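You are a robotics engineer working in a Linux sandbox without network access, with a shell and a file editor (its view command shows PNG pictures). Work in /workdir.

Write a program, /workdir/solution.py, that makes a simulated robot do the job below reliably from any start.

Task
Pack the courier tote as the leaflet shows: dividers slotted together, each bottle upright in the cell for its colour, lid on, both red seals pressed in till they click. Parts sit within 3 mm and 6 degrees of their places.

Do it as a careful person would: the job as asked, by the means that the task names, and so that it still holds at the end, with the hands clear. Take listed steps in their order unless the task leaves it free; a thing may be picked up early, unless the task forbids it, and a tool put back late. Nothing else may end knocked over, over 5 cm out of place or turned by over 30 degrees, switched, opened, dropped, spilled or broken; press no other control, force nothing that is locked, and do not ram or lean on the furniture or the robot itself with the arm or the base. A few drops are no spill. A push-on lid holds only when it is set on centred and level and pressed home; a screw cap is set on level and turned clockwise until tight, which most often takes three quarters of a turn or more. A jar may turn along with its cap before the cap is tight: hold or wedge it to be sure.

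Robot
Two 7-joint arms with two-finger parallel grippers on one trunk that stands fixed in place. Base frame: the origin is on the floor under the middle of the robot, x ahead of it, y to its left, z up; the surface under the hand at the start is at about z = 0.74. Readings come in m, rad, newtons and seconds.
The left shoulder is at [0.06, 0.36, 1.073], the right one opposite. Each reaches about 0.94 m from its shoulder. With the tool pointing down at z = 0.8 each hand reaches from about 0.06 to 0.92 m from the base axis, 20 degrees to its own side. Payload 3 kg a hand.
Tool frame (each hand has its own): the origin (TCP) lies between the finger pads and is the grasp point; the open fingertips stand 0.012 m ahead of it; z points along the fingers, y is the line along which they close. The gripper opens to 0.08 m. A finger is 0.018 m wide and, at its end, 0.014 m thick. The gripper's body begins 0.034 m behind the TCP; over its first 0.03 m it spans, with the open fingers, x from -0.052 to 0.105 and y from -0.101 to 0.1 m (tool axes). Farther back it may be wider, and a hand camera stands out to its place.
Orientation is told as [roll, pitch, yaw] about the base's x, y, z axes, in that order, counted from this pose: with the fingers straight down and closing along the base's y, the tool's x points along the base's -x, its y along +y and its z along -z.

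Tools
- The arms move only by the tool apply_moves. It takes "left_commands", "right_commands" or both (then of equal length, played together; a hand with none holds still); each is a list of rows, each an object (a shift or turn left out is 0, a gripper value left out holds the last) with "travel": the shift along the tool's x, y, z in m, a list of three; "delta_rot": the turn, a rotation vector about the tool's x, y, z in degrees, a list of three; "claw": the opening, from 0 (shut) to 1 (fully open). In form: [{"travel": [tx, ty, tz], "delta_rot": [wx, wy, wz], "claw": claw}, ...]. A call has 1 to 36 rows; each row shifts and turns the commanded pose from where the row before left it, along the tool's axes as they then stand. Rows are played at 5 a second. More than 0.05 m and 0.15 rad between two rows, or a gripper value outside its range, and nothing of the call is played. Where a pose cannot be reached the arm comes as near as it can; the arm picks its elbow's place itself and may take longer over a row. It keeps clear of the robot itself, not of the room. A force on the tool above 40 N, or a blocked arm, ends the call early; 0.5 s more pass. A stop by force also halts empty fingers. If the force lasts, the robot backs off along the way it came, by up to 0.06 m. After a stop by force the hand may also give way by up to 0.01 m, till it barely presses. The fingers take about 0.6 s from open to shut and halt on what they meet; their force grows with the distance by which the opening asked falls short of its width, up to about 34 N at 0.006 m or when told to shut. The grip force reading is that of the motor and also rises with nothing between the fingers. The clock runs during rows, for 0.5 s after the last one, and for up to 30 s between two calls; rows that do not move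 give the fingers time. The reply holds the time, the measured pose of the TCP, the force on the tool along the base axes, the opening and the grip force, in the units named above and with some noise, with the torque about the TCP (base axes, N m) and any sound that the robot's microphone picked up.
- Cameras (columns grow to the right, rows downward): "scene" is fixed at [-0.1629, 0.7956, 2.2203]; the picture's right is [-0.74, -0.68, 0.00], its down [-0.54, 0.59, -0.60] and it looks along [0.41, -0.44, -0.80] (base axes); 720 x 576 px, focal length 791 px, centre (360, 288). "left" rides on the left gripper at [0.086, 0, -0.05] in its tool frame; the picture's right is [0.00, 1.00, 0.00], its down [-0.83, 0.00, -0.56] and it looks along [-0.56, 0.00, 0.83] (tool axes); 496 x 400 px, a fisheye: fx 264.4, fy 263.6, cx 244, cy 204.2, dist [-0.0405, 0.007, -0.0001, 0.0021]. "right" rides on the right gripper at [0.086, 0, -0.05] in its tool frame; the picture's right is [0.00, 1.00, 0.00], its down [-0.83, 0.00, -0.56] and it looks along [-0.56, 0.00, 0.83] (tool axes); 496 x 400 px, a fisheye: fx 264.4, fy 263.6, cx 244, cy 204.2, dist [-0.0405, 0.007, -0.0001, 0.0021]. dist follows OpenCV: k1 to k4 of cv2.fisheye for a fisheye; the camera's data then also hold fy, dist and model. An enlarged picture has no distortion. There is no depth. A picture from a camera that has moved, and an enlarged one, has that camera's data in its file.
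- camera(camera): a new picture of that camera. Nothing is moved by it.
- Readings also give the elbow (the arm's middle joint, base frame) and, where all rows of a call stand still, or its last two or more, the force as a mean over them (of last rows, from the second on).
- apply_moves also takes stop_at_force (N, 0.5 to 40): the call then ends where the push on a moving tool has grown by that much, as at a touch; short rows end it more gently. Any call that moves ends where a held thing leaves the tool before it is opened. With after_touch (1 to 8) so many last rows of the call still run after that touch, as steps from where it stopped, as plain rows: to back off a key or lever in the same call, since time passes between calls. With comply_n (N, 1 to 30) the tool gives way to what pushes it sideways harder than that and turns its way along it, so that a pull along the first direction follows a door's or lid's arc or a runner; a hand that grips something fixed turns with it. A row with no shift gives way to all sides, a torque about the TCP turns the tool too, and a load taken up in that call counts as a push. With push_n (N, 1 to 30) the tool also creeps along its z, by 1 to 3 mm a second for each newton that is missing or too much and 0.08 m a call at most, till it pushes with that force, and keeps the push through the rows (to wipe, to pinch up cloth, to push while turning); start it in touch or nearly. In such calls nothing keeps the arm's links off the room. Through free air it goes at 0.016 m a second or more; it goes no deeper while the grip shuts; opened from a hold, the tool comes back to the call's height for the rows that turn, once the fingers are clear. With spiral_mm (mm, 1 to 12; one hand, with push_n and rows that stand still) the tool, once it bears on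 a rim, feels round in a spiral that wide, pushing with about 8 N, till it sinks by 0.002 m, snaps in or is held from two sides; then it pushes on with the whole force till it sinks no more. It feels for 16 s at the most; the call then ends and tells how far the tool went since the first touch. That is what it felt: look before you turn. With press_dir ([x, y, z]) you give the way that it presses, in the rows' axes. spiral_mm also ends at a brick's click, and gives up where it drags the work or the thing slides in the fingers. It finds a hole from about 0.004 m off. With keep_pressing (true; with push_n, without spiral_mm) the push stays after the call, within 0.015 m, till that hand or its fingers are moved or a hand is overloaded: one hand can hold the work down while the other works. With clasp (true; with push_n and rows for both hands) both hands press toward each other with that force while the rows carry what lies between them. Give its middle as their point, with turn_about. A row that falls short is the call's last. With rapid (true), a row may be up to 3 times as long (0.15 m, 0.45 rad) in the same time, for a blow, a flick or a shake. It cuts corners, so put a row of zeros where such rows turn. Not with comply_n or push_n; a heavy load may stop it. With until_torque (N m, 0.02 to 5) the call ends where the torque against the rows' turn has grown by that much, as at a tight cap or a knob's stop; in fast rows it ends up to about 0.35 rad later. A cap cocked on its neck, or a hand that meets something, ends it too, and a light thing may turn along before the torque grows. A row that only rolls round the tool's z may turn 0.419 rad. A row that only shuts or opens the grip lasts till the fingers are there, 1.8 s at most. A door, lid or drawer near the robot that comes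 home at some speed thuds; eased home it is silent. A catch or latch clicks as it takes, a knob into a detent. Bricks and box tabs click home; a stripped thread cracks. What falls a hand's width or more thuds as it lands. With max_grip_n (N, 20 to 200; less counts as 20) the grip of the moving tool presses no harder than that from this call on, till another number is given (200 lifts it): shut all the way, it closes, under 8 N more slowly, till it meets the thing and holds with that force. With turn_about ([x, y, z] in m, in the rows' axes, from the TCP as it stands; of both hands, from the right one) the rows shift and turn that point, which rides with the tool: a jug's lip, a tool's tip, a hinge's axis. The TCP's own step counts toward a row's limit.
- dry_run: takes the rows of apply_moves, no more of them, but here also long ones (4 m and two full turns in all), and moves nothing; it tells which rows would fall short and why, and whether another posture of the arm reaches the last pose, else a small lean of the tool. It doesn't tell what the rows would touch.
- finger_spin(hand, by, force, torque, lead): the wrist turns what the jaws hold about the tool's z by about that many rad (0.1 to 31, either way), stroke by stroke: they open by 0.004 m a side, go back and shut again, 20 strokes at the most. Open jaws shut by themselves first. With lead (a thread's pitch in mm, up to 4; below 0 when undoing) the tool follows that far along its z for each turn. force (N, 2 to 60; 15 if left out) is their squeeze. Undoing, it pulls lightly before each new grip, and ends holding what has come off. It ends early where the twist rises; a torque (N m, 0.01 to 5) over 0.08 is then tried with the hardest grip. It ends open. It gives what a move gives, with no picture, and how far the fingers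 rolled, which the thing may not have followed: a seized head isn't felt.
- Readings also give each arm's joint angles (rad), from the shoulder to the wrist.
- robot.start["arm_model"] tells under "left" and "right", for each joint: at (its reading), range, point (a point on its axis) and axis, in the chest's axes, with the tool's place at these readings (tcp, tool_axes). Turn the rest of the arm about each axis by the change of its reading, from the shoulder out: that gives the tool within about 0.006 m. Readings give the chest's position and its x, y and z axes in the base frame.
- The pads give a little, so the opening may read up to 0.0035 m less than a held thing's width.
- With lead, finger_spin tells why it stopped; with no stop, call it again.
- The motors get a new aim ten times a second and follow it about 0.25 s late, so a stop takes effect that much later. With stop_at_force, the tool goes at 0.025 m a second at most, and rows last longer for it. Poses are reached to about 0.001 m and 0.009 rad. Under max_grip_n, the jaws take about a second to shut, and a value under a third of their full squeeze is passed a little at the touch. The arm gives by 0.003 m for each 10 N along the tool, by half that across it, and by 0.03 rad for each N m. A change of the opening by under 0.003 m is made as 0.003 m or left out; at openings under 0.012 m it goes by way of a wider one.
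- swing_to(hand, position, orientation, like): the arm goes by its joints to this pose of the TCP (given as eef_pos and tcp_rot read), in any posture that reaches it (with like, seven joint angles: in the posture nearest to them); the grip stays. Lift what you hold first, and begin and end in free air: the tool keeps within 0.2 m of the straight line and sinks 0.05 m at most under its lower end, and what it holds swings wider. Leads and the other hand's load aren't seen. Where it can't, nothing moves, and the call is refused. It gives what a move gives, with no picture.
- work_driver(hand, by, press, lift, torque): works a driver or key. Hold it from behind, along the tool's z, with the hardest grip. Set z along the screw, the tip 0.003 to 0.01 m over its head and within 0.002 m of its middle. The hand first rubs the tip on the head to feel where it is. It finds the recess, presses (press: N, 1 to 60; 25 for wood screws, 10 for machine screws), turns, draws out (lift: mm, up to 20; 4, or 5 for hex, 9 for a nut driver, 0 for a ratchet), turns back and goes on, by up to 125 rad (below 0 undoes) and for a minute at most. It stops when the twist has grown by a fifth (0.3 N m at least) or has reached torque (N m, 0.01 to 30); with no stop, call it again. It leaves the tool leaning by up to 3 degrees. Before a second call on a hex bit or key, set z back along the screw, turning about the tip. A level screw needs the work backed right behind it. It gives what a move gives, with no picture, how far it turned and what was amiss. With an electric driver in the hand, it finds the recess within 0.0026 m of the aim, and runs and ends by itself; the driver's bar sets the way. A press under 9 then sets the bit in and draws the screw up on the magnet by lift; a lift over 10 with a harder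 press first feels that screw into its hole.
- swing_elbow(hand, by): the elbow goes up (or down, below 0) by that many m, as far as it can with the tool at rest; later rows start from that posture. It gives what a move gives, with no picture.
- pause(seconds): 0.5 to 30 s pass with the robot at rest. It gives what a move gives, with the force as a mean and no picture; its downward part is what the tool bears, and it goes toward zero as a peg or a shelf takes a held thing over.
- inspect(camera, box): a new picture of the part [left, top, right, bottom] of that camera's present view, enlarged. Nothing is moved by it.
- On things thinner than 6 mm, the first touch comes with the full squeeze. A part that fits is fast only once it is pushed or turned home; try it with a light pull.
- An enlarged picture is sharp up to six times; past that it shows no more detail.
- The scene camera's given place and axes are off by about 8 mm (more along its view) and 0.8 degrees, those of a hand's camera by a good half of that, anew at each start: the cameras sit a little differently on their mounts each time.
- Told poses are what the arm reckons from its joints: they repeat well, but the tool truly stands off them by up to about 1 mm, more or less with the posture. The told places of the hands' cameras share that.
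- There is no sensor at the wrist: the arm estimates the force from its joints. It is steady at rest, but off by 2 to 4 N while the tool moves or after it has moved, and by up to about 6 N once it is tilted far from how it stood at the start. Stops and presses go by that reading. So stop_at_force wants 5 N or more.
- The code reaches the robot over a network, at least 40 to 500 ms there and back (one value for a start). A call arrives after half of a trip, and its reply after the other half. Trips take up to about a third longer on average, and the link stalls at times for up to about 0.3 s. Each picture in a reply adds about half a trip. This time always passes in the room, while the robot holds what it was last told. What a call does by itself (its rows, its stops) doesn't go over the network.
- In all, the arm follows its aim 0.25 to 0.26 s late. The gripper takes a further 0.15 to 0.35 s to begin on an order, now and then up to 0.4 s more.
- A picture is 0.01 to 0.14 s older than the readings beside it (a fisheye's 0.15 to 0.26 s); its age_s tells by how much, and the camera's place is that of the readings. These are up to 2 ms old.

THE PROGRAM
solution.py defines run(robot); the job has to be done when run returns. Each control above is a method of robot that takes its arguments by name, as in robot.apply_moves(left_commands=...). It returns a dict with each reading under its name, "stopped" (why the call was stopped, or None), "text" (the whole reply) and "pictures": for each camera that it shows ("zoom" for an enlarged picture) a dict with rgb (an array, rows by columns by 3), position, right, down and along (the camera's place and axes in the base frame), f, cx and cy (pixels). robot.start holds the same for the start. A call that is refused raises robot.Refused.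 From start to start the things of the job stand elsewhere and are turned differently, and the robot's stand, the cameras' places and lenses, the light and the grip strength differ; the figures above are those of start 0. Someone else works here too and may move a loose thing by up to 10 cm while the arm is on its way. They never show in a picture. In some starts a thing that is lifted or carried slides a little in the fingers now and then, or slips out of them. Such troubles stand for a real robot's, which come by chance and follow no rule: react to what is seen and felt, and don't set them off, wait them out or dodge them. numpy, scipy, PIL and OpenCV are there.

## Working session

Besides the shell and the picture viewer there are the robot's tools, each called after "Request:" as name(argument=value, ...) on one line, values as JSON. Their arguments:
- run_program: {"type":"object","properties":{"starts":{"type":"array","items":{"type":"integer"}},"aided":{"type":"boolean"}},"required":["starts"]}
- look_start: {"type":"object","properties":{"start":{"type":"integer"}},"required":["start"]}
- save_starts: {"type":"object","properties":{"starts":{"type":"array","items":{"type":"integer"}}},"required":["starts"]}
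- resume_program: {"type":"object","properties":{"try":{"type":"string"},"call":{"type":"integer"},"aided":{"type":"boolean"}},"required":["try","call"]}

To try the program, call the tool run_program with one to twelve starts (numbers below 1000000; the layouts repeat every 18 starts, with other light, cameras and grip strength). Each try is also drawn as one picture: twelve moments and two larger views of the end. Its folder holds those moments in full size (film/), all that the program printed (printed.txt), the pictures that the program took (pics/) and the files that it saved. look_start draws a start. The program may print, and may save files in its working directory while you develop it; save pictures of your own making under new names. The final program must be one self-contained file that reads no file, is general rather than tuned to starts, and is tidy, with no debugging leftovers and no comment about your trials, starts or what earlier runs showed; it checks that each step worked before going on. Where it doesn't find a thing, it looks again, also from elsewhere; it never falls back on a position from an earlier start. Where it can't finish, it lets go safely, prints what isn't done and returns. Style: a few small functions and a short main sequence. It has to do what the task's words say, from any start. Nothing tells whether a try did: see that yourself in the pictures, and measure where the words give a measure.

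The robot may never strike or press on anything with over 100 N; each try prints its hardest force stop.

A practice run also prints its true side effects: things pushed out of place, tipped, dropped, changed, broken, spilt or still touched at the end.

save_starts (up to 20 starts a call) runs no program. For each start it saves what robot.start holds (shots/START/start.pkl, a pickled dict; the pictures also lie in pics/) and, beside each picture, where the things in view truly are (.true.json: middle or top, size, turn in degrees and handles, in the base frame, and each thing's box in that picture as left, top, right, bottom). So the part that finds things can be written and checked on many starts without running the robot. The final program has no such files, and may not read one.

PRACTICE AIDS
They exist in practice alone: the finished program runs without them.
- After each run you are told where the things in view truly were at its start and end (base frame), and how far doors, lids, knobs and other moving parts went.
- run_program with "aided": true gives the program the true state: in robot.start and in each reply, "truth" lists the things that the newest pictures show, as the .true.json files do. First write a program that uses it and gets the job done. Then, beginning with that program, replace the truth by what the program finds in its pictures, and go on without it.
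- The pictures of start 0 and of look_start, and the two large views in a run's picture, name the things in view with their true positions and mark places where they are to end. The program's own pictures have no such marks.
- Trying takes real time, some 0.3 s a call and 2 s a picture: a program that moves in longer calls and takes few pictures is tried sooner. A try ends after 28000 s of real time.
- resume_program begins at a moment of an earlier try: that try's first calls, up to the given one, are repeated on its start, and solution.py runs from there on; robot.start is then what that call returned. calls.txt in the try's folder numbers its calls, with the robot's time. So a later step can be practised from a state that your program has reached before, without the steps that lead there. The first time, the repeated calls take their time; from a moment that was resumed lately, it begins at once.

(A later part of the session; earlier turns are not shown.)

```bash
cd /workdir && ls && cat mk.sh && wc -l src/* && cat src/a_model.py src/b_vision.py
```

```text
__pycache__
a.txt
b.txt
g1.py
g2.py
g3.py
geo.py
hg.py
lib0.py
mk.sh
mont.py
off.py
pics
runs
scan.py
sheet.py
shots
show.py
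solution.py
src
start0
t1.py
t10.py
t11.py
t12.py
t13.py
t14.py
t15.py
t16.py
t17.py
t2.py
t3.py
t4.py
t5.py
t6.py
t7.py
t8.py
t9.py
t_detect.py
v
cd /workdir; cat src/a_model.py src/b_vision.py src/c_arm.py src/d_bench.py src/e_steps.py src/dev.py > solution.py; python3 -m py_compile solution.py
  123 src/a_model.py
  248 src/b_vision.py
  175 src/c_arm.py
  217 src/d_bench.py
   49 src/dev.py
  220 src/e_steps.py
   17 src/p_survey.py
 1049 total
"""Packs the courier tote: dividers, bottles, lid and seals, guided by the hand cameras."""
from dataclasses import dataclass, field, replace
from functools import lru_cache
from itertools import islice, product

import cv2
import numpy as np
from scipy.ndimage import correlate1d, map_coordinates, minimum_filter1d
from scipy.optimize import least_squares
from scipy.spatial import ConvexHull
from scipy.spatial.transform import Rotation

# ------------------------------------------------------------------ geometry

MM = 0.001
TABLE = 0.74
CRUISE = TABLE + 0.21
WORK_AREA = ((0.22, 1.04), (-0.66, 0.70))
DOWN = np.diag([-1.0, 1.0, -1.0, 1.0])


def frame(at=(0, 0, 0), yaw=0.0, pitch=0.0, roll=0.0):
    pose = np.eye(4)
    pose[:3, :3] = Rotation.from_euler("xyz", [roll, pitch, yaw], degrees=True).as_matrix()
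    pose[:3, 3] = at
    return pose


def nudge(six):
    pose = np.eye(4)
    pose[:3, :3] = Rotation.from_rotvec(six[3:]).as_matrix()
    pose[:3, 3] = six[:3]
    return pose


def apply(pose, points):
    return np.asarray(points, float) @ pose[:3, :3].T + pose[:3, 3]


def heading(vector):
    return np.degrees(np.arctan2(vector[1], vector[0]))


def wrap(angle):
    return (angle + 180) % 360 - 180


def mm(*values):
    return np.array(values, float) * MM


def box(x, y, z):
    """Corners of a box, from its (low, high) limits in mm."""
    return np.array(list(product(x, y, z)), float) * MM


def turned(*rings, sides=32):
    """Vertices of a solid of revolution about z, from (radius, height) pairs in mm."""
    angle = np.linspace(0, 2 * np.pi, sides, endpoint=False)
    return np.vstack([np.c_[r * np.cos(angle), r * np.sin(angle), np.full(sides, z)]
                      for r, z in rings]) * MM


# ------------------------------------------------------------------ the parts

@dataclass(eq=False)
class Shape:
    """A part as convex pieces, with what is needed to find it from above."""
    name: str
    colour: str
    pieces: list                # those that show its colour
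    solid: list = None          # those that the hand has to keep off, if they differ
    screens: list = ()          # pieces of another colour that may hide some of it
    heights: tuple = ()         # mm over the table at which its plan shows its colour
    plan: list = None           # the pieces that make up this plan, if not all
    symmetry: int = 360         # degrees after which it looks the same; 0 if round
    grid: float = 4 * MM
    rest: np.ndarray = field(default_factory=frame)


@dataclass(eq=False)
class Thing:
    shape: Shape
    pose: np.ndarray
    seen: float = 0.0

    @property
    def at(self):
        return self.pose[:3, 3]

    @property
    def yaw(self):
        return heading((self.pose @ np.linalg.inv(self.shape.rest))[:3, 0])

    def corners(self):
        return apply(self.pose, np.vstack(self.shape.pieces))


RIM, FLOOR, PITCH, HOLE_X = 98, 4, 50, 113
TABS = [box((101 * end, 124 * end), (-14.8, 14.8), (RIM - 5, RIM)) for end in (1, -1)]
WALLS = ([box((-101, 101), (48.5 * side, 51 * side), (0, RIM)) for side in (1, -1)]
         + [box((98.5 * end, 101 * end), (-51, 51), (0, RIM)) for end in (1, -1)])
TOTE = Shape("tote", "blue", [box((-101, 101), (-51, 51), (0, RIM))] + TABS, WALLS + TABS,
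             heights=(3, RIM), plan=[0], symmetry=180)
LID_LIP, LID_TOP, HANDLE_TOP = 6, 9, 27
LID = Shape("lid", "light", [box((-124, 124), (-51, 51), (LID_LIP + 1, LID_TOP)),
                             box((-35, 35), (-7, 7), (LID_TOP, HANDLE_TOP))],
            heights=(LID_TOP,), symmetry=180)
RACK_SLOTS, RACK_FLOOR, DIVIDER_HEIGHT = (66, 22, -22, -66), 5, 60
RACK = Shape("rack", "dark", [box((-88.5, 88.5), (-55, 55), (0, 20)), box((-88.5, 29.5), (-95.5, -55), (0, 26))],
             screens=[box((slot - 3, slot + 3), (-half, half), (RACK_FLOOR, RACK_FLOOR + DIVIDER_HEIGHT))
                      for slot, half in zip(RACK_SLOTS, (98, 48, 48, 48))], heights=(12,))
LONG_DIVIDER = Shape("long divider", "wood", [box((-97, 97), (-1.5, 1.5), (0, DIVIDER_HEIGHT))], symmetry=180)
SHORT_DIVIDER = Shape("short divider", "wood", [box((-47, 47), (-1.5, 1.5), (0, DIVIDER_HEIGHT))], symmetry=180)
BOTTLE_HEIGHT = 87
BOTTLE_PIECES = [turned((19, 40), (19, 56), (9, 68)), turned((11, 69), (11, 86), (10, BOTTLE_HEIGHT))]
BACK_ROW = ("pink", "purple", "orange", "green")    # from the left; the front row is its reverse
BOTTLES = {colour: Shape(colour + " bottle", colour, BOTTLE_PIECES, heights=(50, 68, 86), plan=[1],
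                         symmetry=0, grid=2 * MM) for colour in BACK_ROW}
SEAL_TIP = 28
SEAL = Shape("seal", "red", [turned((8, -8), (8, 8)), turned((2.5, -8), (2.5, -23), (0.9, -SEAL_TIP))],
             heights=(8,), grid=1.5 * MM, rest=frame(mm(0, 0, 8), pitch=-90))

# ------------------------------------------------------------------ pictures

# log(R/G) and log(B/G) of each colour, counted from those of the table's wood
TINTS = [("wood", 0, 0), ("grey", -0.17, 0.3), ("grey", -0.33, 0.45), ("blue", -0.7, 1.0), ("blue", -0.22, 0.64),
         ("red", 0.85, 0.15), ("green", -0.9, -0.22), ("orange", 0.38, -0.58), ("purple", 0.23, 1.08),
         ("purple", 0.1, 0.76), ("pink", 0.3, 0.53)]


def hand_pieces(opening):
    """The hand as boxes in the tool frame: fingers first, then body, camera and wrist."""
    gap = opening / MM / 2
    fingers = [box(x, (side * (gap + a), side * (gap + b)), z) for side in (1, -1)
               for x, (a, b), z in [((-9, 9), (0, 14.5), (-8, 12)), ((-10, 10), (8, 20), (-14, -8)),
                                    ((-10.5, 10.5), (11, 26), (-36, -14))]]
    return fingers + [box((-23, 23), (-103, 103), (-70, -34)), box((-30, 30), (-105, 105), (-125, -70)),
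                      box((-53, -23), (-50, 50), (-85, -44)), box((-45, 45), (-45, 90), (-200, -110)),
                      box((30, 112), (-15, 15), (-100, -47))]


class View:
    """A hand camera's picture, with its colours sorted and its lens model."""

    def __init__(self, picture, arm):
        self.lens, self.arm = picture, arm
        self.told = np.eye(4)
        axes = np.array([picture["right"], picture["down"], picture["along"]]).T
        self.told[:3, :3], self.told[:3, 3] = Rotation.from_matrix(axes).as_matrix(), picture["position"]
        self.tool = arm.tool()
        rgb = picture["rgb"].astype(np.float32)
        self.linear = (rgb / 255) ** 2.2
        soft = cv2.GaussianBlur(rgb, (0, 0), 0.8) + 4
        self.tint = np.log(soft[..., [0, 2]] / soft[..., 1:2])
        self.level = soft.max(2)
        self.hidden = np.zeros(self.level.shape, np.uint8)
        self.hide(self.tool, hand_pieces(arm.opening())[:6])
        if arm.wood is None:
            arm.wood = np.median(self.tint[self._woodlike()], axis=0)
        self.kind = np.argmin([((self.tint - arm.wood - np.float32(t[1:])) ** 2).sum(2) for t in TINTS], axis=0)

    def _woodlike(self):
        red, blue = self.tint[..., 0], self.tint[..., 1]
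        return (red > 0) & (red < 0.45) & (blue < -0.13) & (blue > -0.75) & (self.level > 40)

    def _tinted(self, colour):
        return np.array([tint[0] == colour for tint in TINTS])[self.kind]

    def hide(self, pose, pieces):
        """Marks what lies behind those pieces as not to be seen."""
        for piece in pieces:
            hull = cv2.convexHull(np.int32(np.clip(self.project(apply(pose, piece)), -9000, 9000)))
            cv2.fillConvexPoly(self.hidden, hull, 1)
        self.masks = {}

    def local(self, points, mount=None):
        camera = self.told @ nudge(self.arm.mount if mount is None else mount)
        return (points - camera[:3, 3]) @ camera[:3, :3]

    def project(self, points, mount=None):
        local, lens = self.local(points, mount), self.lens
        if "dist" in lens:
            radius = np.hypot(local[..., 0], local[..., 1]) + 1e-9
            angle = np.arctan2(radius, local[..., 2])
            scale = angle * np.polyval([*lens["dist"][::-1], 1], np.minimum(angle, 1.4) ** 2) / radius
        else:
            scale = 1 / np.maximum(local[..., 2], 1e-3)
        focal = [lens["f"], lens.get("fy", lens["f"])]
        return local[..., :2] * scale[..., None] * focal + [lens["cx"] - 0.5, lens["cy"] - 0.5]

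    def mask(self, colour):
        """1 where the picture has that colour, 0 where it has another, NaN where the hand hides it."""
        if colour not in self.masks:
            wood = self.level[self._tinted("wood")]
            level = self.level / (np.median(wood) if wood.size > 2000 else 120)
            shade = {"light": level > 0.5, "dark": level < 1.0, "blue": level < 0.5}.get(colour, False)
            found = self._tinted(colour) | self._tinted("grey") & shade
            self.masks[colour] = np.where(self.hidden, np.nan, found).astype(np.float32)
        return self.masks[colour]

    def sample(self, image, points):
        u, v = np.moveaxis(np.float32(self.project(points)), -1, 0)
        return cv2.remap(image, u, v, cv2.INTER_LINEAR, borderValue=np.nan)


# ------------------------------------------------------------------ fitting outlines

def outline(view, thing):
    """Points along the thing's silhouette (its own frame), their pixels and outward normals."""
    flats = [view.local(apply(thing.pose, piece)) for piece in [*thing.shape.pieces, *thing.shape.screens]]
    flats = [np.float32(1000 * p[:, :2] / np.maximum(p[:, 2:], 5 * MM)) for p in flats]
    hulls = [cv2.convexHull(flat, returnPoints=False)[:, 0] for flat in flats]
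    points, tangents = [], []
    for k, (piece, hull) in enumerate(zip(thing.shape.pieces, hulls)):
        others = [flats[j][hulls[j]] for j in range(len(hulls)) if j != k]
        ends = view.project(apply(thing.pose, piece))
        for a, b in zip(hull, np.roll(hull, -1)):
            count = int(np.clip(np.linalg.norm(ends[a] - ends[b]) / 5, 1, 80))
            along = piece[a] + np.outer((np.arange(count) + 0.5) / count, piece[b] - piece[a])
            for point, (x, y, z) in zip(along, view.local(apply(thing.pose, along))):
                if z > 5 * MM and all(cv2.pointPolygonTest(other, (1000 * x / z, 1000 * y / z), True)
                                      < -2000 / view.lens["f"] for other in others):
                    points.append(point)
                    tangents.append(piece[b] - piece[a])
    points, tangents = np.reshape(points, (-1, 3)), np.reshape(tangents, (-1, 3))
    pixels = view.project(apply(thing.pose, points))
    step = view.project(apply(thing.pose, points + 1e-3 * tangents)) - pixels
    step /= np.linalg.norm(step, axis=1, keepdims=True) + 1e-12
    return points, pixels, np.c_[step[:, 1], -step[:, 0]]


def profiles(image, pixels, normals, offsets, **how):
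    at = pixels[:, None] + offsets[..., None] * normals[:, None]
    return map_coordinates(image, [at[..., 1], at[..., 0]], order=1, **how)


def find_edges(view, mask, pixels, normals, reach):
    """How far along each normal the colour ends, to a fraction of a pixel, and where it does."""
    offsets = np.arange(-reach - 3, reach + 3.1, 0.5)
    inside = profiles(mask, pixels, normals, offsets[None], cval=np.nan)
    drop = np.nan_to_num(correlate1d(inside, np.r_[np.ones(4), 0, 0, 0, -np.ones(4)] / 4))[:, 6:-6]
    offsets = offsets[6:-6]
    best = (correlate1d(drop, [0.25, 0.5, 0.25]) - 0.25 * np.abs(offsets) / reach).argmax(1)
    shift, window = offsets[best], np.arange(-3, 3.1, 0.25)
    for _ in range(2):
        colour = np.stack([profiles(view.linear[..., c], pixels, normals, shift[:, None] + window,
                                    mode="nearest") for c in range(3)], axis=-1)
        outer = colour[:, -3:].mean(1, keepdims=True)
        contrast = colour[:, :3].mean(1, keepdims=True) - outer
        share = ((colour - outer) * contrast).sum(2) / ((contrast ** 2).sum(2) + 1e-12)
        shift = shift + np.clip(4.25 * (np.clip(share[:, 4:-4], -0.2, 1.2).mean(1) - 0.5), -1.5, 1.5)
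    return shift, drop[np.arange(len(best)), best] > 0.65


def match_edges(view, thing, reach):
    """Pairs the outline with the picture's edges, up to reach (m) away; tells what share of it fits."""
    points, pixels, normals = outline(view, thing)
    mask = view.mask(thing.shape.colour)
    scale = view.lens["f"] / max(np.linalg.norm(view.local(thing.corners().mean(0))), 0.05)
    shift, found = find_edges(view, mask, pixels, normals, np.clip(round(reach * scale), 2, 60))
    close = found & (np.abs(shift) < max(1.3, 0.7 * MM * scale))
    shown = np.isfinite(profiles(mask, pixels, normals, np.array([[-3, 3]]), cval=np.nan)).all(1)
    targets = pixels + shift[:, None] * normals
    return ((view, points[found], targets[found], normals[found]),
            close.sum() / max(shown.sum(), 0.6 * len(points), 1))


SURE = 0.5                      # share of its outline from which a thing counts as seen
ON_TABLE = (30 * MM, 30 * MM, 0, 0, 0, 0.3)
MOUNT_ERROR = np.array([5 * MM] * 3 + [0.008] * 3)


def fit(thing, views, spread=ON_TABLE, axes=None, reach=10 * MM, calibrate=False):
    """Moves the thing until its outline lies on the edges in the views.

    spread tells how far it may shift along and turn about the axes (the base's if none are given).
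    With calibrate, the place of the views' camera on its hand is found as well.
    """
    about = frame(thing.at)
    about[:3, :3] = np.eye(3) if axes is None else axes[:3, :3]
    start, arm = np.linalg.inv(about) @ thing.pose, views[0].arm
    spread = np.r_[spread, MOUNT_ERROR * calibrate]
    if thing.shape.symmetry == 0 and axes is None:
        spread[5] = 0
    free = spread > 0
    value = np.r_[np.zeros(6), arm.mount][free] / spread[free]

    def unpack(value):
        full = np.zeros(12)
        full[free] = value * spread[free]
        return about @ nudge(full[:6]) @ start, full[6:] if calibrate else None

    def misses(value, matches):
        pose, mount = unpack(value)
        return np.concatenate([((view.project(apply(pose, points), mount) - targets) * normals).sum(1)
                               for view, points, targets, normals in matches] + [0.5 * value])

    for share, softness in ((1, 4.0), (0.6, 2.0), (0.3, 1.0), (0.12, 0.5)):
        matches = [match_edges(view, thing, reach * share)[0] for view in views]
        value = least_squares(misses, value, args=(matches,), loss="cauchy", f_scale=softness,
                              max_nfev=30).x
        thing.pose, mount = unpack(value)
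        if calibrate:
            arm.mount = mount
    thing.seen = np.mean(sorted(match_edges(view, thing, 1.5 * MM)[1] for view in views)[-2:])
    return thing


# ------------------------------------------------------------------ finding things

def template(shape, yaw):
    """Weights that reward the shape's colour inside its plan and punish it just outside."""
    pose = frame(yaw=yaw) @ shape.rest
    plan = [apply(pose, shape.pieces[k])[:, :2] / shape.grid for k in shape.plan or range(len(shape.pieces))]
    half = int(np.abs(np.vstack(plan)).max()) + 6
    inside = np.zeros((2 * half + 1,) * 2, np.uint8)
    for points in plan:
        cv2.fillConvexPoly(inside, cv2.convexHull(np.int32((points + half) * 16)), 1, shift=4)
    ring = cv2.dilate(inside, np.ones((9, 9))) - cv2.dilate(inside, np.ones((3, 3)))
    return np.float32(inside / inside.sum() - ring / ring.sum())


def plan_of(view, shape, lift=0.0):
    """A grid over the table, and where on it the view shows the shape's colour at the shape's heights."""
    x, y = np.meshgrid(*[np.arange(low, high, shape.grid) for low, high in WORK_AREA])
    mask = view.mask(shape.colour)
    layers = [view.sample(mask, np.dstack([x, y, np.full(x.shape, TABLE + lift + h * MM)]))
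              for h in shape.heights]
    return x, y, np.nan_to_num(np.min(layers, axis=0))


def spots(view, shape):
    """The places of all patches of the shape's colour."""
    x, y, plan = plan_of(view, shape)
    count, labels = cv2.connectedComponents(np.uint8(plan > 0.5))
    return [np.array([x[labels == k].mean(), y[labels == k].mean(), TABLE + shape.heights[0] * MM])
            for k in range(1, count) if (labels == k).sum() > 8]


def guesses(view, shape, count, lift=0.0, least=0.3):
    """Rough poses at which the view shows the shape's plan in its colour, best first."""
    x, y, plan = plan_of(view, shape, lift)
    left, top, width, height = cv2.boundingRect(np.uint8(plan > 0.5))
    x, y, plan = (grid[max(top - 9, 0):top + height + 9, max(left - 9, 0):left + width + 9] for grid in (x, y, plan))
    yaws = np.arange(0, shape.symmetry or 1, 4 if shape.grid > 3 * MM else 15)
    scores = np.array([cv2.filter2D(plan, -1, template(shape, yaw), borderType=cv2.BORDER_CONSTANT)
                       for yaw in yaws])
    best, apart = scores.max(0), np.ptp(np.vstack(shape.pieces), axis=0)[:2].max() * 0.6
    for _ in range(count):
        cell = np.unravel_index(best.argmax(), best.shape)
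        if best[cell] < least:
            return
        at = (x[cell], y[cell], TABLE + lift)
        yield Thing(shape, frame(at, yaws[scores[:, cell[0], cell[1]].argmax()]) @ shape.rest, best[cell])
        best[np.hypot(x - at[0], y - at[1]) < max(apart, 0.02)] = 0


def distinct(things, apart):
    kept = []
    for thing in sorted(things, key=lambda t: -t.seen):
        if all(np.linalg.norm(thing.at - other.at) > apart for other in kept):
            kept.append(thing)
    return kept


def detect(views, shape, count=1, lift=0.0, spread=ON_TABLE):
    """The things of that shape whose outline the views confirm, best seen first."""
    found = [fit(guess, [view], spread) for view in views for guess in guesses(view, shape, count + 1, lift)]
    found = [fit(thing, views, spread, reach=4 * MM) for thing in distinct(found, 0.015)[:count + 3]]
    return distinct([thing for thing in found if thing.seen > SURE], 0.03)[:count]
```

```bash
cd /workdir && cat src/c_arm.py src/d_bench.py
```

```text
# ------------------------------------------------------------------ the arms

class Trouble(Exception):
    """A step did not go as planned."""


@dataclass
class Pose:
    """Where a TCP is. At yaw 0 the camera is on the robot's side; a positive pitch raises it."""
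    at: np.ndarray
    yaw: float = 0.0
    pitch: float = 0.0
    roll: float = 0.0

    @staticmethod
    def of(tool):
        roll, pitch, yaw = Rotation.from_matrix((tool @ DOWN)[:3, :3]).as_euler("xyz", degrees=True)
        return Pose(tool[:3, 3].copy(), yaw, pitch, roll)

    def tool(self):
        return frame(self.at, self.yaw, self.pitch, self.roll) @ DOWN

    def up(self, by):
        return Pose(self.at + np.array([0, 0, by]), self.yaw, self.pitch, self.roll)

    def at_least(self, height):
        return self.up(max(0.0, height - self.at[2]))

    def numbers(self):
        return np.r_[self.at, self.yaw, self.pitch, self.roll]


def rows_through(poses, step, turn=8.0):
    """Rows that lead along straight lines from the first pose through the others."""
    rows, last = [], poses[0].tool()
    for a, b in zip(poses, poses[1:]):
        change = b.numbers() - a.numbers()
        count = np.ceil(max(np.linalg.norm(change[:3]) / step, np.linalg.norm(change[3:]) / turn))
        for share in np.arange(1, count + 1) / max(count, 1):
            numbers = a.numbers() + share * change
            tool = Pose(numbers[:3], *numbers[3:]).tool()
            delta, last = np.linalg.inv(last) @ tool, tool
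            rows.append({"travel": delta[:3, 3].tolist(),
                         "delta_rot": Rotation.from_matrix(delta[:3, :3]).as_rotvec(degrees=True).tolist()})
    return rows


def via_cruise(start, goal):
    return [start.at_least(CRUISE), goal.at_least(CRUISE), goal]


class Arm:
    CAMERA = mm(86, 0, -50)
    FULL_STRETCH, YAW_RANGE = 0.714, 148

    def __init__(self, robot, name):
        self.robot, self.name, self.reading = robot, name, robot.start
        self.side = 1 if name == "left" else -1
        self.shoulder = np.add(robot.start["arm_model"][name]["point"][0], robot.start["chest position"])
        self.mount, self.wood = np.zeros(6), None
        self.yaw, self.other, self.parked, self.still = 0.0, None, False, True

    def read(self, what):
        return self.reading[f"{self.name}_{what}"]

    def opening(self):
        return self.read("gripper_width")

    def pose(self):
        roll, pitch, yaw = np.degrees(self.read("tcp_rot"))
        return Pose(np.array(self.read("eef_pos")), self.yaw + wrap(yaw - self.yaw), pitch, roll)

    def tool(self):
        return self.pose().tool()

    def wrist(self, pose):
        """The wrist's centre at that pose, the two ends of its housing and a point of the forearm."""
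        along = pose.tool()[:3, 2]
        flange = pose.at - 0.207 * along
        inward = np.cross(along, np.cross(self.shoulder - flange, along))
        inward /= np.linalg.norm(inward)
        centre, across = flange + 0.088 * inward, 0.075 * np.cross(along, inward)
        return np.array([centre, centre + across, centre - across, centre + 0.12 * (self.shoulder - centre)])

    def stretch(self, pose):
        return np.linalg.norm(self.wrist(pose)[0] - self.shoulder)

    def middle_yaw(self, at):
        """The yaw at which the last joint is half way between its stops."""
        return heading(at - self.shoulder) - 45 * self.side

    def unwound(self, pose):
        middle = self.middle_yaw(pose.at)
        return Pose(pose.at, middle + wrap(pose.yaw - middle), pose.pitch, pose.roll)

    def reaches(self, pose):
        return (self.stretch(pose) < self.FULL_STRETCH
                and abs(pose.yaw - self.middle_yaw(pose.at)) < self.YAW_RANGE)

    def can_follow(self, poses):
        self.other.park()
        rows = rows_through([self.pose()] + poses, 0.4, 40)
        try:
            text = self.robot.dry_run(**{f"{self.name}_commands": rows or [{}]})["text"]
        except self.robot.Refused:
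            return False
        return "would fall short" not in text

    def play(self, rows, **options):
        """Plays the rows; tells whether something stopped them."""
        self.parked = self.still = False
        for first in range(0, len(rows), 36):
            self.reading = self.robot.apply_moves(**{f"{self.name}_commands": rows[first:first + 36]},
                                                  **options)
            if self.reading["stopped"]:
                return True
        return False

    def move(self, *poses, step=45 * MM, opening=None, **options):
        """Moves through the poses; tells whether something stopped it."""
        rows = rows_through([self.pose(), *poses], step) + [{}]
        if opening is not None:
            rows[0] = dict(rows[0], claw=min(1.0, opening / 0.08))
        stopped = self.play(rows, **options)
        turns = [self.yaw] + [pose.yaw for pose in poses]
        self.yaw = (min(turns) + max(turns)) / 2 if stopped else turns[-1]
        if not stopped and np.linalg.norm(self.pose().at - poses[-1].at) > 12 * MM:
            raise Trouble(f"the {self.name} arm fell short")
        return stopped

    def feel(self, goal, force=7.0, step=5 * MM):
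        """Moves toward the goal until it touches something; tells whether it did."""
        return self.move(goal, step=step, stop_at_force=force)

    def travel(self, goal, **options):
        """Goes to the goal over everything that stands on the table."""
        self.other.park()
        if self.move(*via_cruise(self.pose(), goal), **options):
            raise Trouble(f"the {self.name} arm was stopped on its way: {self.reading['stopped']}")

    def park(self):
        if not self.parked:
            self.move(*via_cruise(self.pose(), Pose(np.array([0.40, 0.6 * self.side, TABLE + 0.3]))))
        self.parked = True

    def grip(self, opening, **options):
        self.play([{"claw": min(1.0, opening / 0.08)}], **options)

    def look(self, points=None, margin=15 * MM):
        """A picture of everything, or an enlarged one of those points."""
        if not self.still:
            self.reading, self.still = self.robot.pause(seconds=0.6), True
        if points is None:
            return View(self.robot.camera(camera=self.name)["pictures"][self.name], self)
        local = apply(np.linalg.inv(self.tool() @ frame(self.CAMERA, 90) @ frame(roll=-34.2)), points)
        radius = np.hypot(local[:, 0], local[:, 1]) + 1e-9
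        lens = self.robot.start["pictures"][self.name]
        pixels = local[:, :2] * (0.98 * lens["f"] * np.arctan2(radius, local[:, 2]) / radius)[:, None]
        pad = lens["f"] * margin / np.linalg.norm(local, axis=1).min()
        size = np.array(lens["rgb"].shape[1::-1])
        low = np.clip(pixels.min(0) + [lens["cx"], lens["cy"]] - pad, 0, size - 40)
        high = np.clip(pixels.max(0) + [lens["cx"], lens["cy"]] + pad, low + 40, size)
        reply = self.robot.inspect(camera=self.name, box=[*map(float, low), *map(float, high)])
        return View(reply["pictures"]["zoom"], self)

    def viewpoint(self, target, yaw, height, pitch=0.0):
        """A pose from which the camera, that high over the target, has it well in view."""
        for lean in sorted(range(-40, 41, 5), key=lambda lean: abs(lean - pitch)):
            ahead = height * np.tan(np.radians(24 - lean))
            camera = apply(frame(target, yaw), [-ahead, 0, height])
            pose = self.unwound(Pose(camera - apply(frame(yaw=yaw, pitch=lean) @ DOWN, self.CAMERA), yaw, lean))
            if self.reaches(pose) and self.stretch(pose) < 0.69:
                return pose
        return None

# ------------------------------------------------------------------ what stands where

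SURVEY = {"right": [(0.52, -0.3), (0.78, -0.3), (0.52, -0.02)], "left": [(0.52, 0.3), (0.78, 0.34), (0.76, 0.06)]}
MAP_STEP = 4 * MM
MAP_X, MAP_Y = np.meshgrid(*[np.arange(low, high, MAP_STEP) for low, high in WORK_AREA])


@lru_cache
def hand_points(opening):
    """Points on the hand's skin (tool frame), and the margin that each stands for."""
    points, margins = [], []
    for k, piece in enumerate(hand_pieces(opening)):
        low, high, step = piece.min(0), piece.max(0), (4 if k < 6 else 9) * MM
        cloud = np.array(list(product(*[np.linspace(a, b, int((b - a) / step) + 2) for a, b in zip(low, high)])))
        points.append(cloud[(np.isclose(cloud, low) | np.isclose(cloud, high)).any(1)])
        margins.append(np.full(len(points[-1]), 0 if k < 6 else 3 * MM))
    return np.vstack(points), np.concatenate(margins)


def columns(thing):
    """Each solid piece of the thing as its top and the half-planes that bound its plan."""
    for piece in thing.shape.solid or thing.shape.pieces:
        points = apply(thing.pose, piece)
        yield points[:, 2].max(), ConvexHull(points[:, :2]).equations


def racked(rack, slot):
    shape = LONG_DIVIDER if slot == RACK_SLOTS[0] else SHORT_DIVIDER
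    return Thing(shape, rack.pose @ frame(mm(slot, 0, RACK_FLOOR), 90))


class Bench:
    """What is known about the table and the parts on it."""

    def __init__(self, robot):
        self.left, self.right = self.arms = Arm(robot, "left"), Arm(robot, "right")
        self.left.other, self.right.other = self.right, self.left
        self.tote, self.loose, self.packed, self.slots = None, [], [], list(RACK_SLOTS)
        self.bare = self.back = self.room = None

    def overview(self, yaw=0.0):
        """Views from over each part of the table, and enlarged ones of whatever might be a seal."""
        views, zooms, spotted = [], [], []
        for arm in self.arms[::-1]:
            for x, y in SURVEY[arm.name]:
                pose = arm.viewpoint(np.array([x, y, TABLE]), yaw * arm.side, 0.4, 10)
                if pose:
                    arm.travel(pose, opening=0.08)
                    views.append(arm.look())
                    zooms += [arm.look([spot], 35 * MM) for spot in self.red_spots(views[-1], spotted)]
        return views, zooms

    @staticmethod
    def red_spots(view, spotted):
        """The view's red patches, each only as long as it hasn't been enlarged from two sides."""
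        for spot in spots(view, SEAL):
            if np.linalg.norm(view.local(spot)) < 0.6 and sum(np.linalg.norm(spot - s) < 0.03 for s in spotted) < 2:
                spotted.append(spot)
                yield spot

    def calibrate(self, views):
        """Finds the tote, and by it how each camera sits on its hand."""
        found = [tote for view in views for tote in detect([view], TOTE, spread=(0.03, 0.03, 0.01, 0, 0, 0.3))]
        if not found:
            raise Trouble("the tote is not to be seen")
        self.tote = max(found, key=lambda tote: tote.seen)
        self.tote.at[2] = TABLE
        top = self.tote.at + mm(0, 0, RIM)
        for arm in self.arms[::-1]:
            close = []
            for turn, height, pitch in ((100, 0.23, 0), (35, 0.3, 15), (-35, 0.2, 0), (-100, 0.25, 0), (0, 0.22, -20)):
                pose = arm.viewpoint(top, arm.middle_yaw(top) + turn * arm.side, height, pitch)
                if pose:
                    arm.travel(pose)
                    close.append(arm.look(self.tote.corners()))
            fit(self.tote, close, calibrate=True)
            fit(self.tote, close + [view for view in views if view.arm is arm], reach=4 * MM, calibrate=True)
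            if min(match_edges(view, self.tote, 1.5 * MM)[1] for view in close) < SURE:
                raise Trouble("the views of the tote do not agree")

    def take_stock(self, views, zooms):
        """Lists the parts that lie on the table, and maps what else stands there."""
        wanted = [(RACK, 1), (LID, 1)] + [(shape, 2) for shape in BOTTLES.values()]
        self.loose = []
        for shape, count in wanted:
            self.loose += detect(views, shape, count - sum(thing.shape is shape for thing in self.packed))
        self.loose += [racked(rack, slot) for rack in self.of(RACK) for slot in self.slots]
        table = np.dstack([MAP_X, MAP_Y, np.full(MAP_X.shape, TABLE)])
        self.bare = np.any([view.sample(view.mask("wood"), table) > 0.9 for view in views], axis=0)
        known = np.uint8(self.bare)
        for thing in self.loose + [self.tote]:
            cells = (thing.corners()[:, :2] - [MAP_X[0, 0], MAP_Y[0, 0]]) / MAP_STEP
            plan = cv2.fillConvexPoly(np.zeros_like(known), cv2.convexHull(np.int32(cells)), 1)
            known |= cv2.dilate(plan, np.ones((5, 5)))
        hidden = cv2.blur(np.float32(known == 0), (26, 1), anchor=(0, 0)) > 0.9
        starts = np.where(hidden & (MAP_X > 0.7), MAP_X, WORK_AREA[0][1]).min(1)
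        self.back = minimum_filter1d(starts, 9)
        self.room = cv2.distanceTransform(known, cv2.DIST_L2, 3) * MAP_STEP
        seals = distinct([seal for zoom in zooms for seal in detect([zoom], SEAL)], 0.03)
        self.loose += [seal for seal in seals if seal.at[0] < np.interp(seal.at[1], MAP_Y[:, 0], self.back)][:2]

    def free_places(self):
        """Places on the table with nothing around them, the roomiest first."""
        x, y, room = (grid[::12, ::12].ravel() for grid in (MAP_X, MAP_Y, self.room))
        for thing in self.loose + [self.tote]:
            for _, sides in columns(thing):
                room = np.minimum(room, (np.c_[x, y] @ sides[:, :2].T + sides[:, 2]).max(1))
        rating = np.minimum(room, 0.15) - 0.25 * np.hypot(x - 0.55, y)
        return [np.array([x[k], y[k], TABLE]) for k in np.argsort(-rating) if room[k] > 0.06 and x[k] > 0.38]

    def of(self, shape):
        return [thing for thing in self.loose if thing.shape is shape]

    def clearance(self, arm, pose, hand, obstacles):
        """How far the hand at that pose, and on its way down to it, stays from everything."""
        points = np.vstack([apply(pose.tool(), hand[0]), arm.wrist(pose)])
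        margins = np.r_[hand[1], [57 * MM] * 4]
        heights = points[:, 2] - margins
        if heights.min() < TABLE + 0.9 * MM:
            return -1.0
        leaning = np.interp(points[:, 1], MAP_Y[:, 0], self.back) + 0.6 * (heights - TABLE)
        least = (leaning - points[:, 0] - margins).min()
        for top, sides in obstacles:
            low = heights < top + 1.5 * MM
            if low.any():
                least = min(least, ((points[low, :2] @ sides[:, :2].T + sides[:, 2]).max(1) - margins[low]).min())
        return least


# ------------------------------------------------------------------ choosing a grasp

@dataclass(eq=False)
class Hold:
    """A way to hold a part: the tool in the part's frame, and the openings that go with it."""
    tool: np.ndarray
    width: float
    spare: float                # added to the width on the way to the part
    slack: float                # added to it to let go
    cost: float = 0.0


@dataclass
class Plan:
    arm: Arm
    thing: Thing
    hold: Hold
    start: np.ndarray           # the part's pose, or one that looks the same
    goal: np.ndarray
    score: float

    def pose(self, part):
        return self.arm.unwound(Pose.of(part @ self.hold.tool))


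def alike(pose, symmetry):
    return [pose @ frame(yaw=yaw) for yaw in range(0, 360, symmetry or 15)]


def standing(thing, pose):
    """The poses in which the thing would rest just as in that one."""
    return alike(pose, thing.shape.symmetry) if pose[2, 2] > 0.9 else [pose]


def best_pose(bench, arm, hold, parts, hand, obstacles, enough):
    """Of those poses of a part, the one at which the arm has most room and ease, with its score."""
    rated = []
    for part in parts:
        pose = arm.unwound(Pose.of(part @ hold.tool))
        if arm.reaches(pose) and arm.reaches(pose.at_least(CRUISE)):
            room = bench.clearance(arm, pose, hand, obstacles)
            strain = (max(0.0, arm.stretch(pose) - 0.66) / 0.05
                      + max(0.0, abs(pose.yaw - arm.middle_yaw(pose.at)) - 60) / 200)
            if room > 0.15 * enough:
                rated.append((2 * np.sqrt(min(room / enough, 1.0)) + 10 * min(room, 0.02) - strain, part))
    return max(rated, key=lambda pair: pair[0], default=None)


def plans(bench, thing, holds, goals, enough=12 * MM):
    """The ways to bring the thing to one of the goals, best first."""
    others = [other for other in bench.loose + bench.packed + [bench.tote] if other is not thing]
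    obstacles = [column for other in others for column in columns(other)]
    starts = standing(thing, thing.pose)
    found = []
    for hold in holds:
        hands = hand_points(hold.width + hold.spare), hand_points(hold.width + hold.slack)
        for arm in bench.arms:
            start = best_pose(bench, arm, hold, starts, hands[0], obstacles, 12 * MM)
            goal = start and best_pose(bench, arm, hold, goals, hands[1], obstacles, enough)
            if goal:
                found.append(Plan(arm, thing, hold, start[1], goal[1], start[0] + goal[0] - hold.cost - 0.3 * arm.parked))
    return sorted(found, key=lambda plan: -plan.score)


def holding(at, yaw=0.0, pitch=0.0, shift=(0, 0, 0)):
    """The tool in a part's frame, turned about that point and then shifted along its own axes (mm)."""
    return Pose(mm(*at), yaw, pitch).tool() @ frame(mm(*shift))


def pinching(height, yaw, pitch):
    """The tool with its pads over a part's middle and their lowest corner that high (mm)."""
    half = 9 * (np.cos(np.radians(pitch)) + abs(np.sin(np.radians(pitch))))
    return holding((0, 0, height + half), yaw, pitch, (0, 0, -3))


DIVIDER_HOLDS = [Hold(holding((0, 0, DIVIDER_HEIGHT - 3)), 3 * MM, 18 * MM, 12 * MM)]
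BOTTLE_HOLDS = [Hold(holding((0, 0, BOTTLE_HEIGHT - 6), 0, pitch, (off, 0, -8)), 22 * MM, 14 * MM, 2 * MM,
                     abs(pitch) / 20 + abs(off) / 15) for pitch in (0, -10, 10, -18, 20) for off in (0, -5, 5)]
LID_HOLDS = [Hold(pinching(LID_TOP + 2, yaw, pitch), width * MM, 10 * MM, 10 * MM, abs(pitch) / 25 + yaw / 200)
             for yaw, width in ((0, 14), (90, 70)) for pitch in (-12, -6, 0, 4, 8, 12, 18, 23, 27, 32)]
SEAL_HOLDS = [Hold(np.linalg.inv(SEAL.rest) @ pinching(1.5, 180, pitch), 16 * MM, 12 * MM, 10 * MM,
                   abs(pitch - 42) / 15) for pitch in (36, 42)]
SEAL_LIFTS = [Hold(np.linalg.inv(SEAL.rest) @ frame(mm(middle, 0, 0)) @ pinching(1.5, yaw + skew, pitch),
                   width * MM, 12 * MM, 10 * MM, abs(pitch) / 30 + abs(skew) / 30 + middle / 10)
              for yaws, middle, width, skews in (((0, 180), 0, 16, (0, -15, 15)), ((0, 180), 0, 22, (-30, 30, -45, 45)),
                                                 ((90, 270), 10, 36, (0, -15, 15)))
              for yaw in yaws for skew in skews for pitch in (-18, -9, 0, 15, 30, 42)]
```

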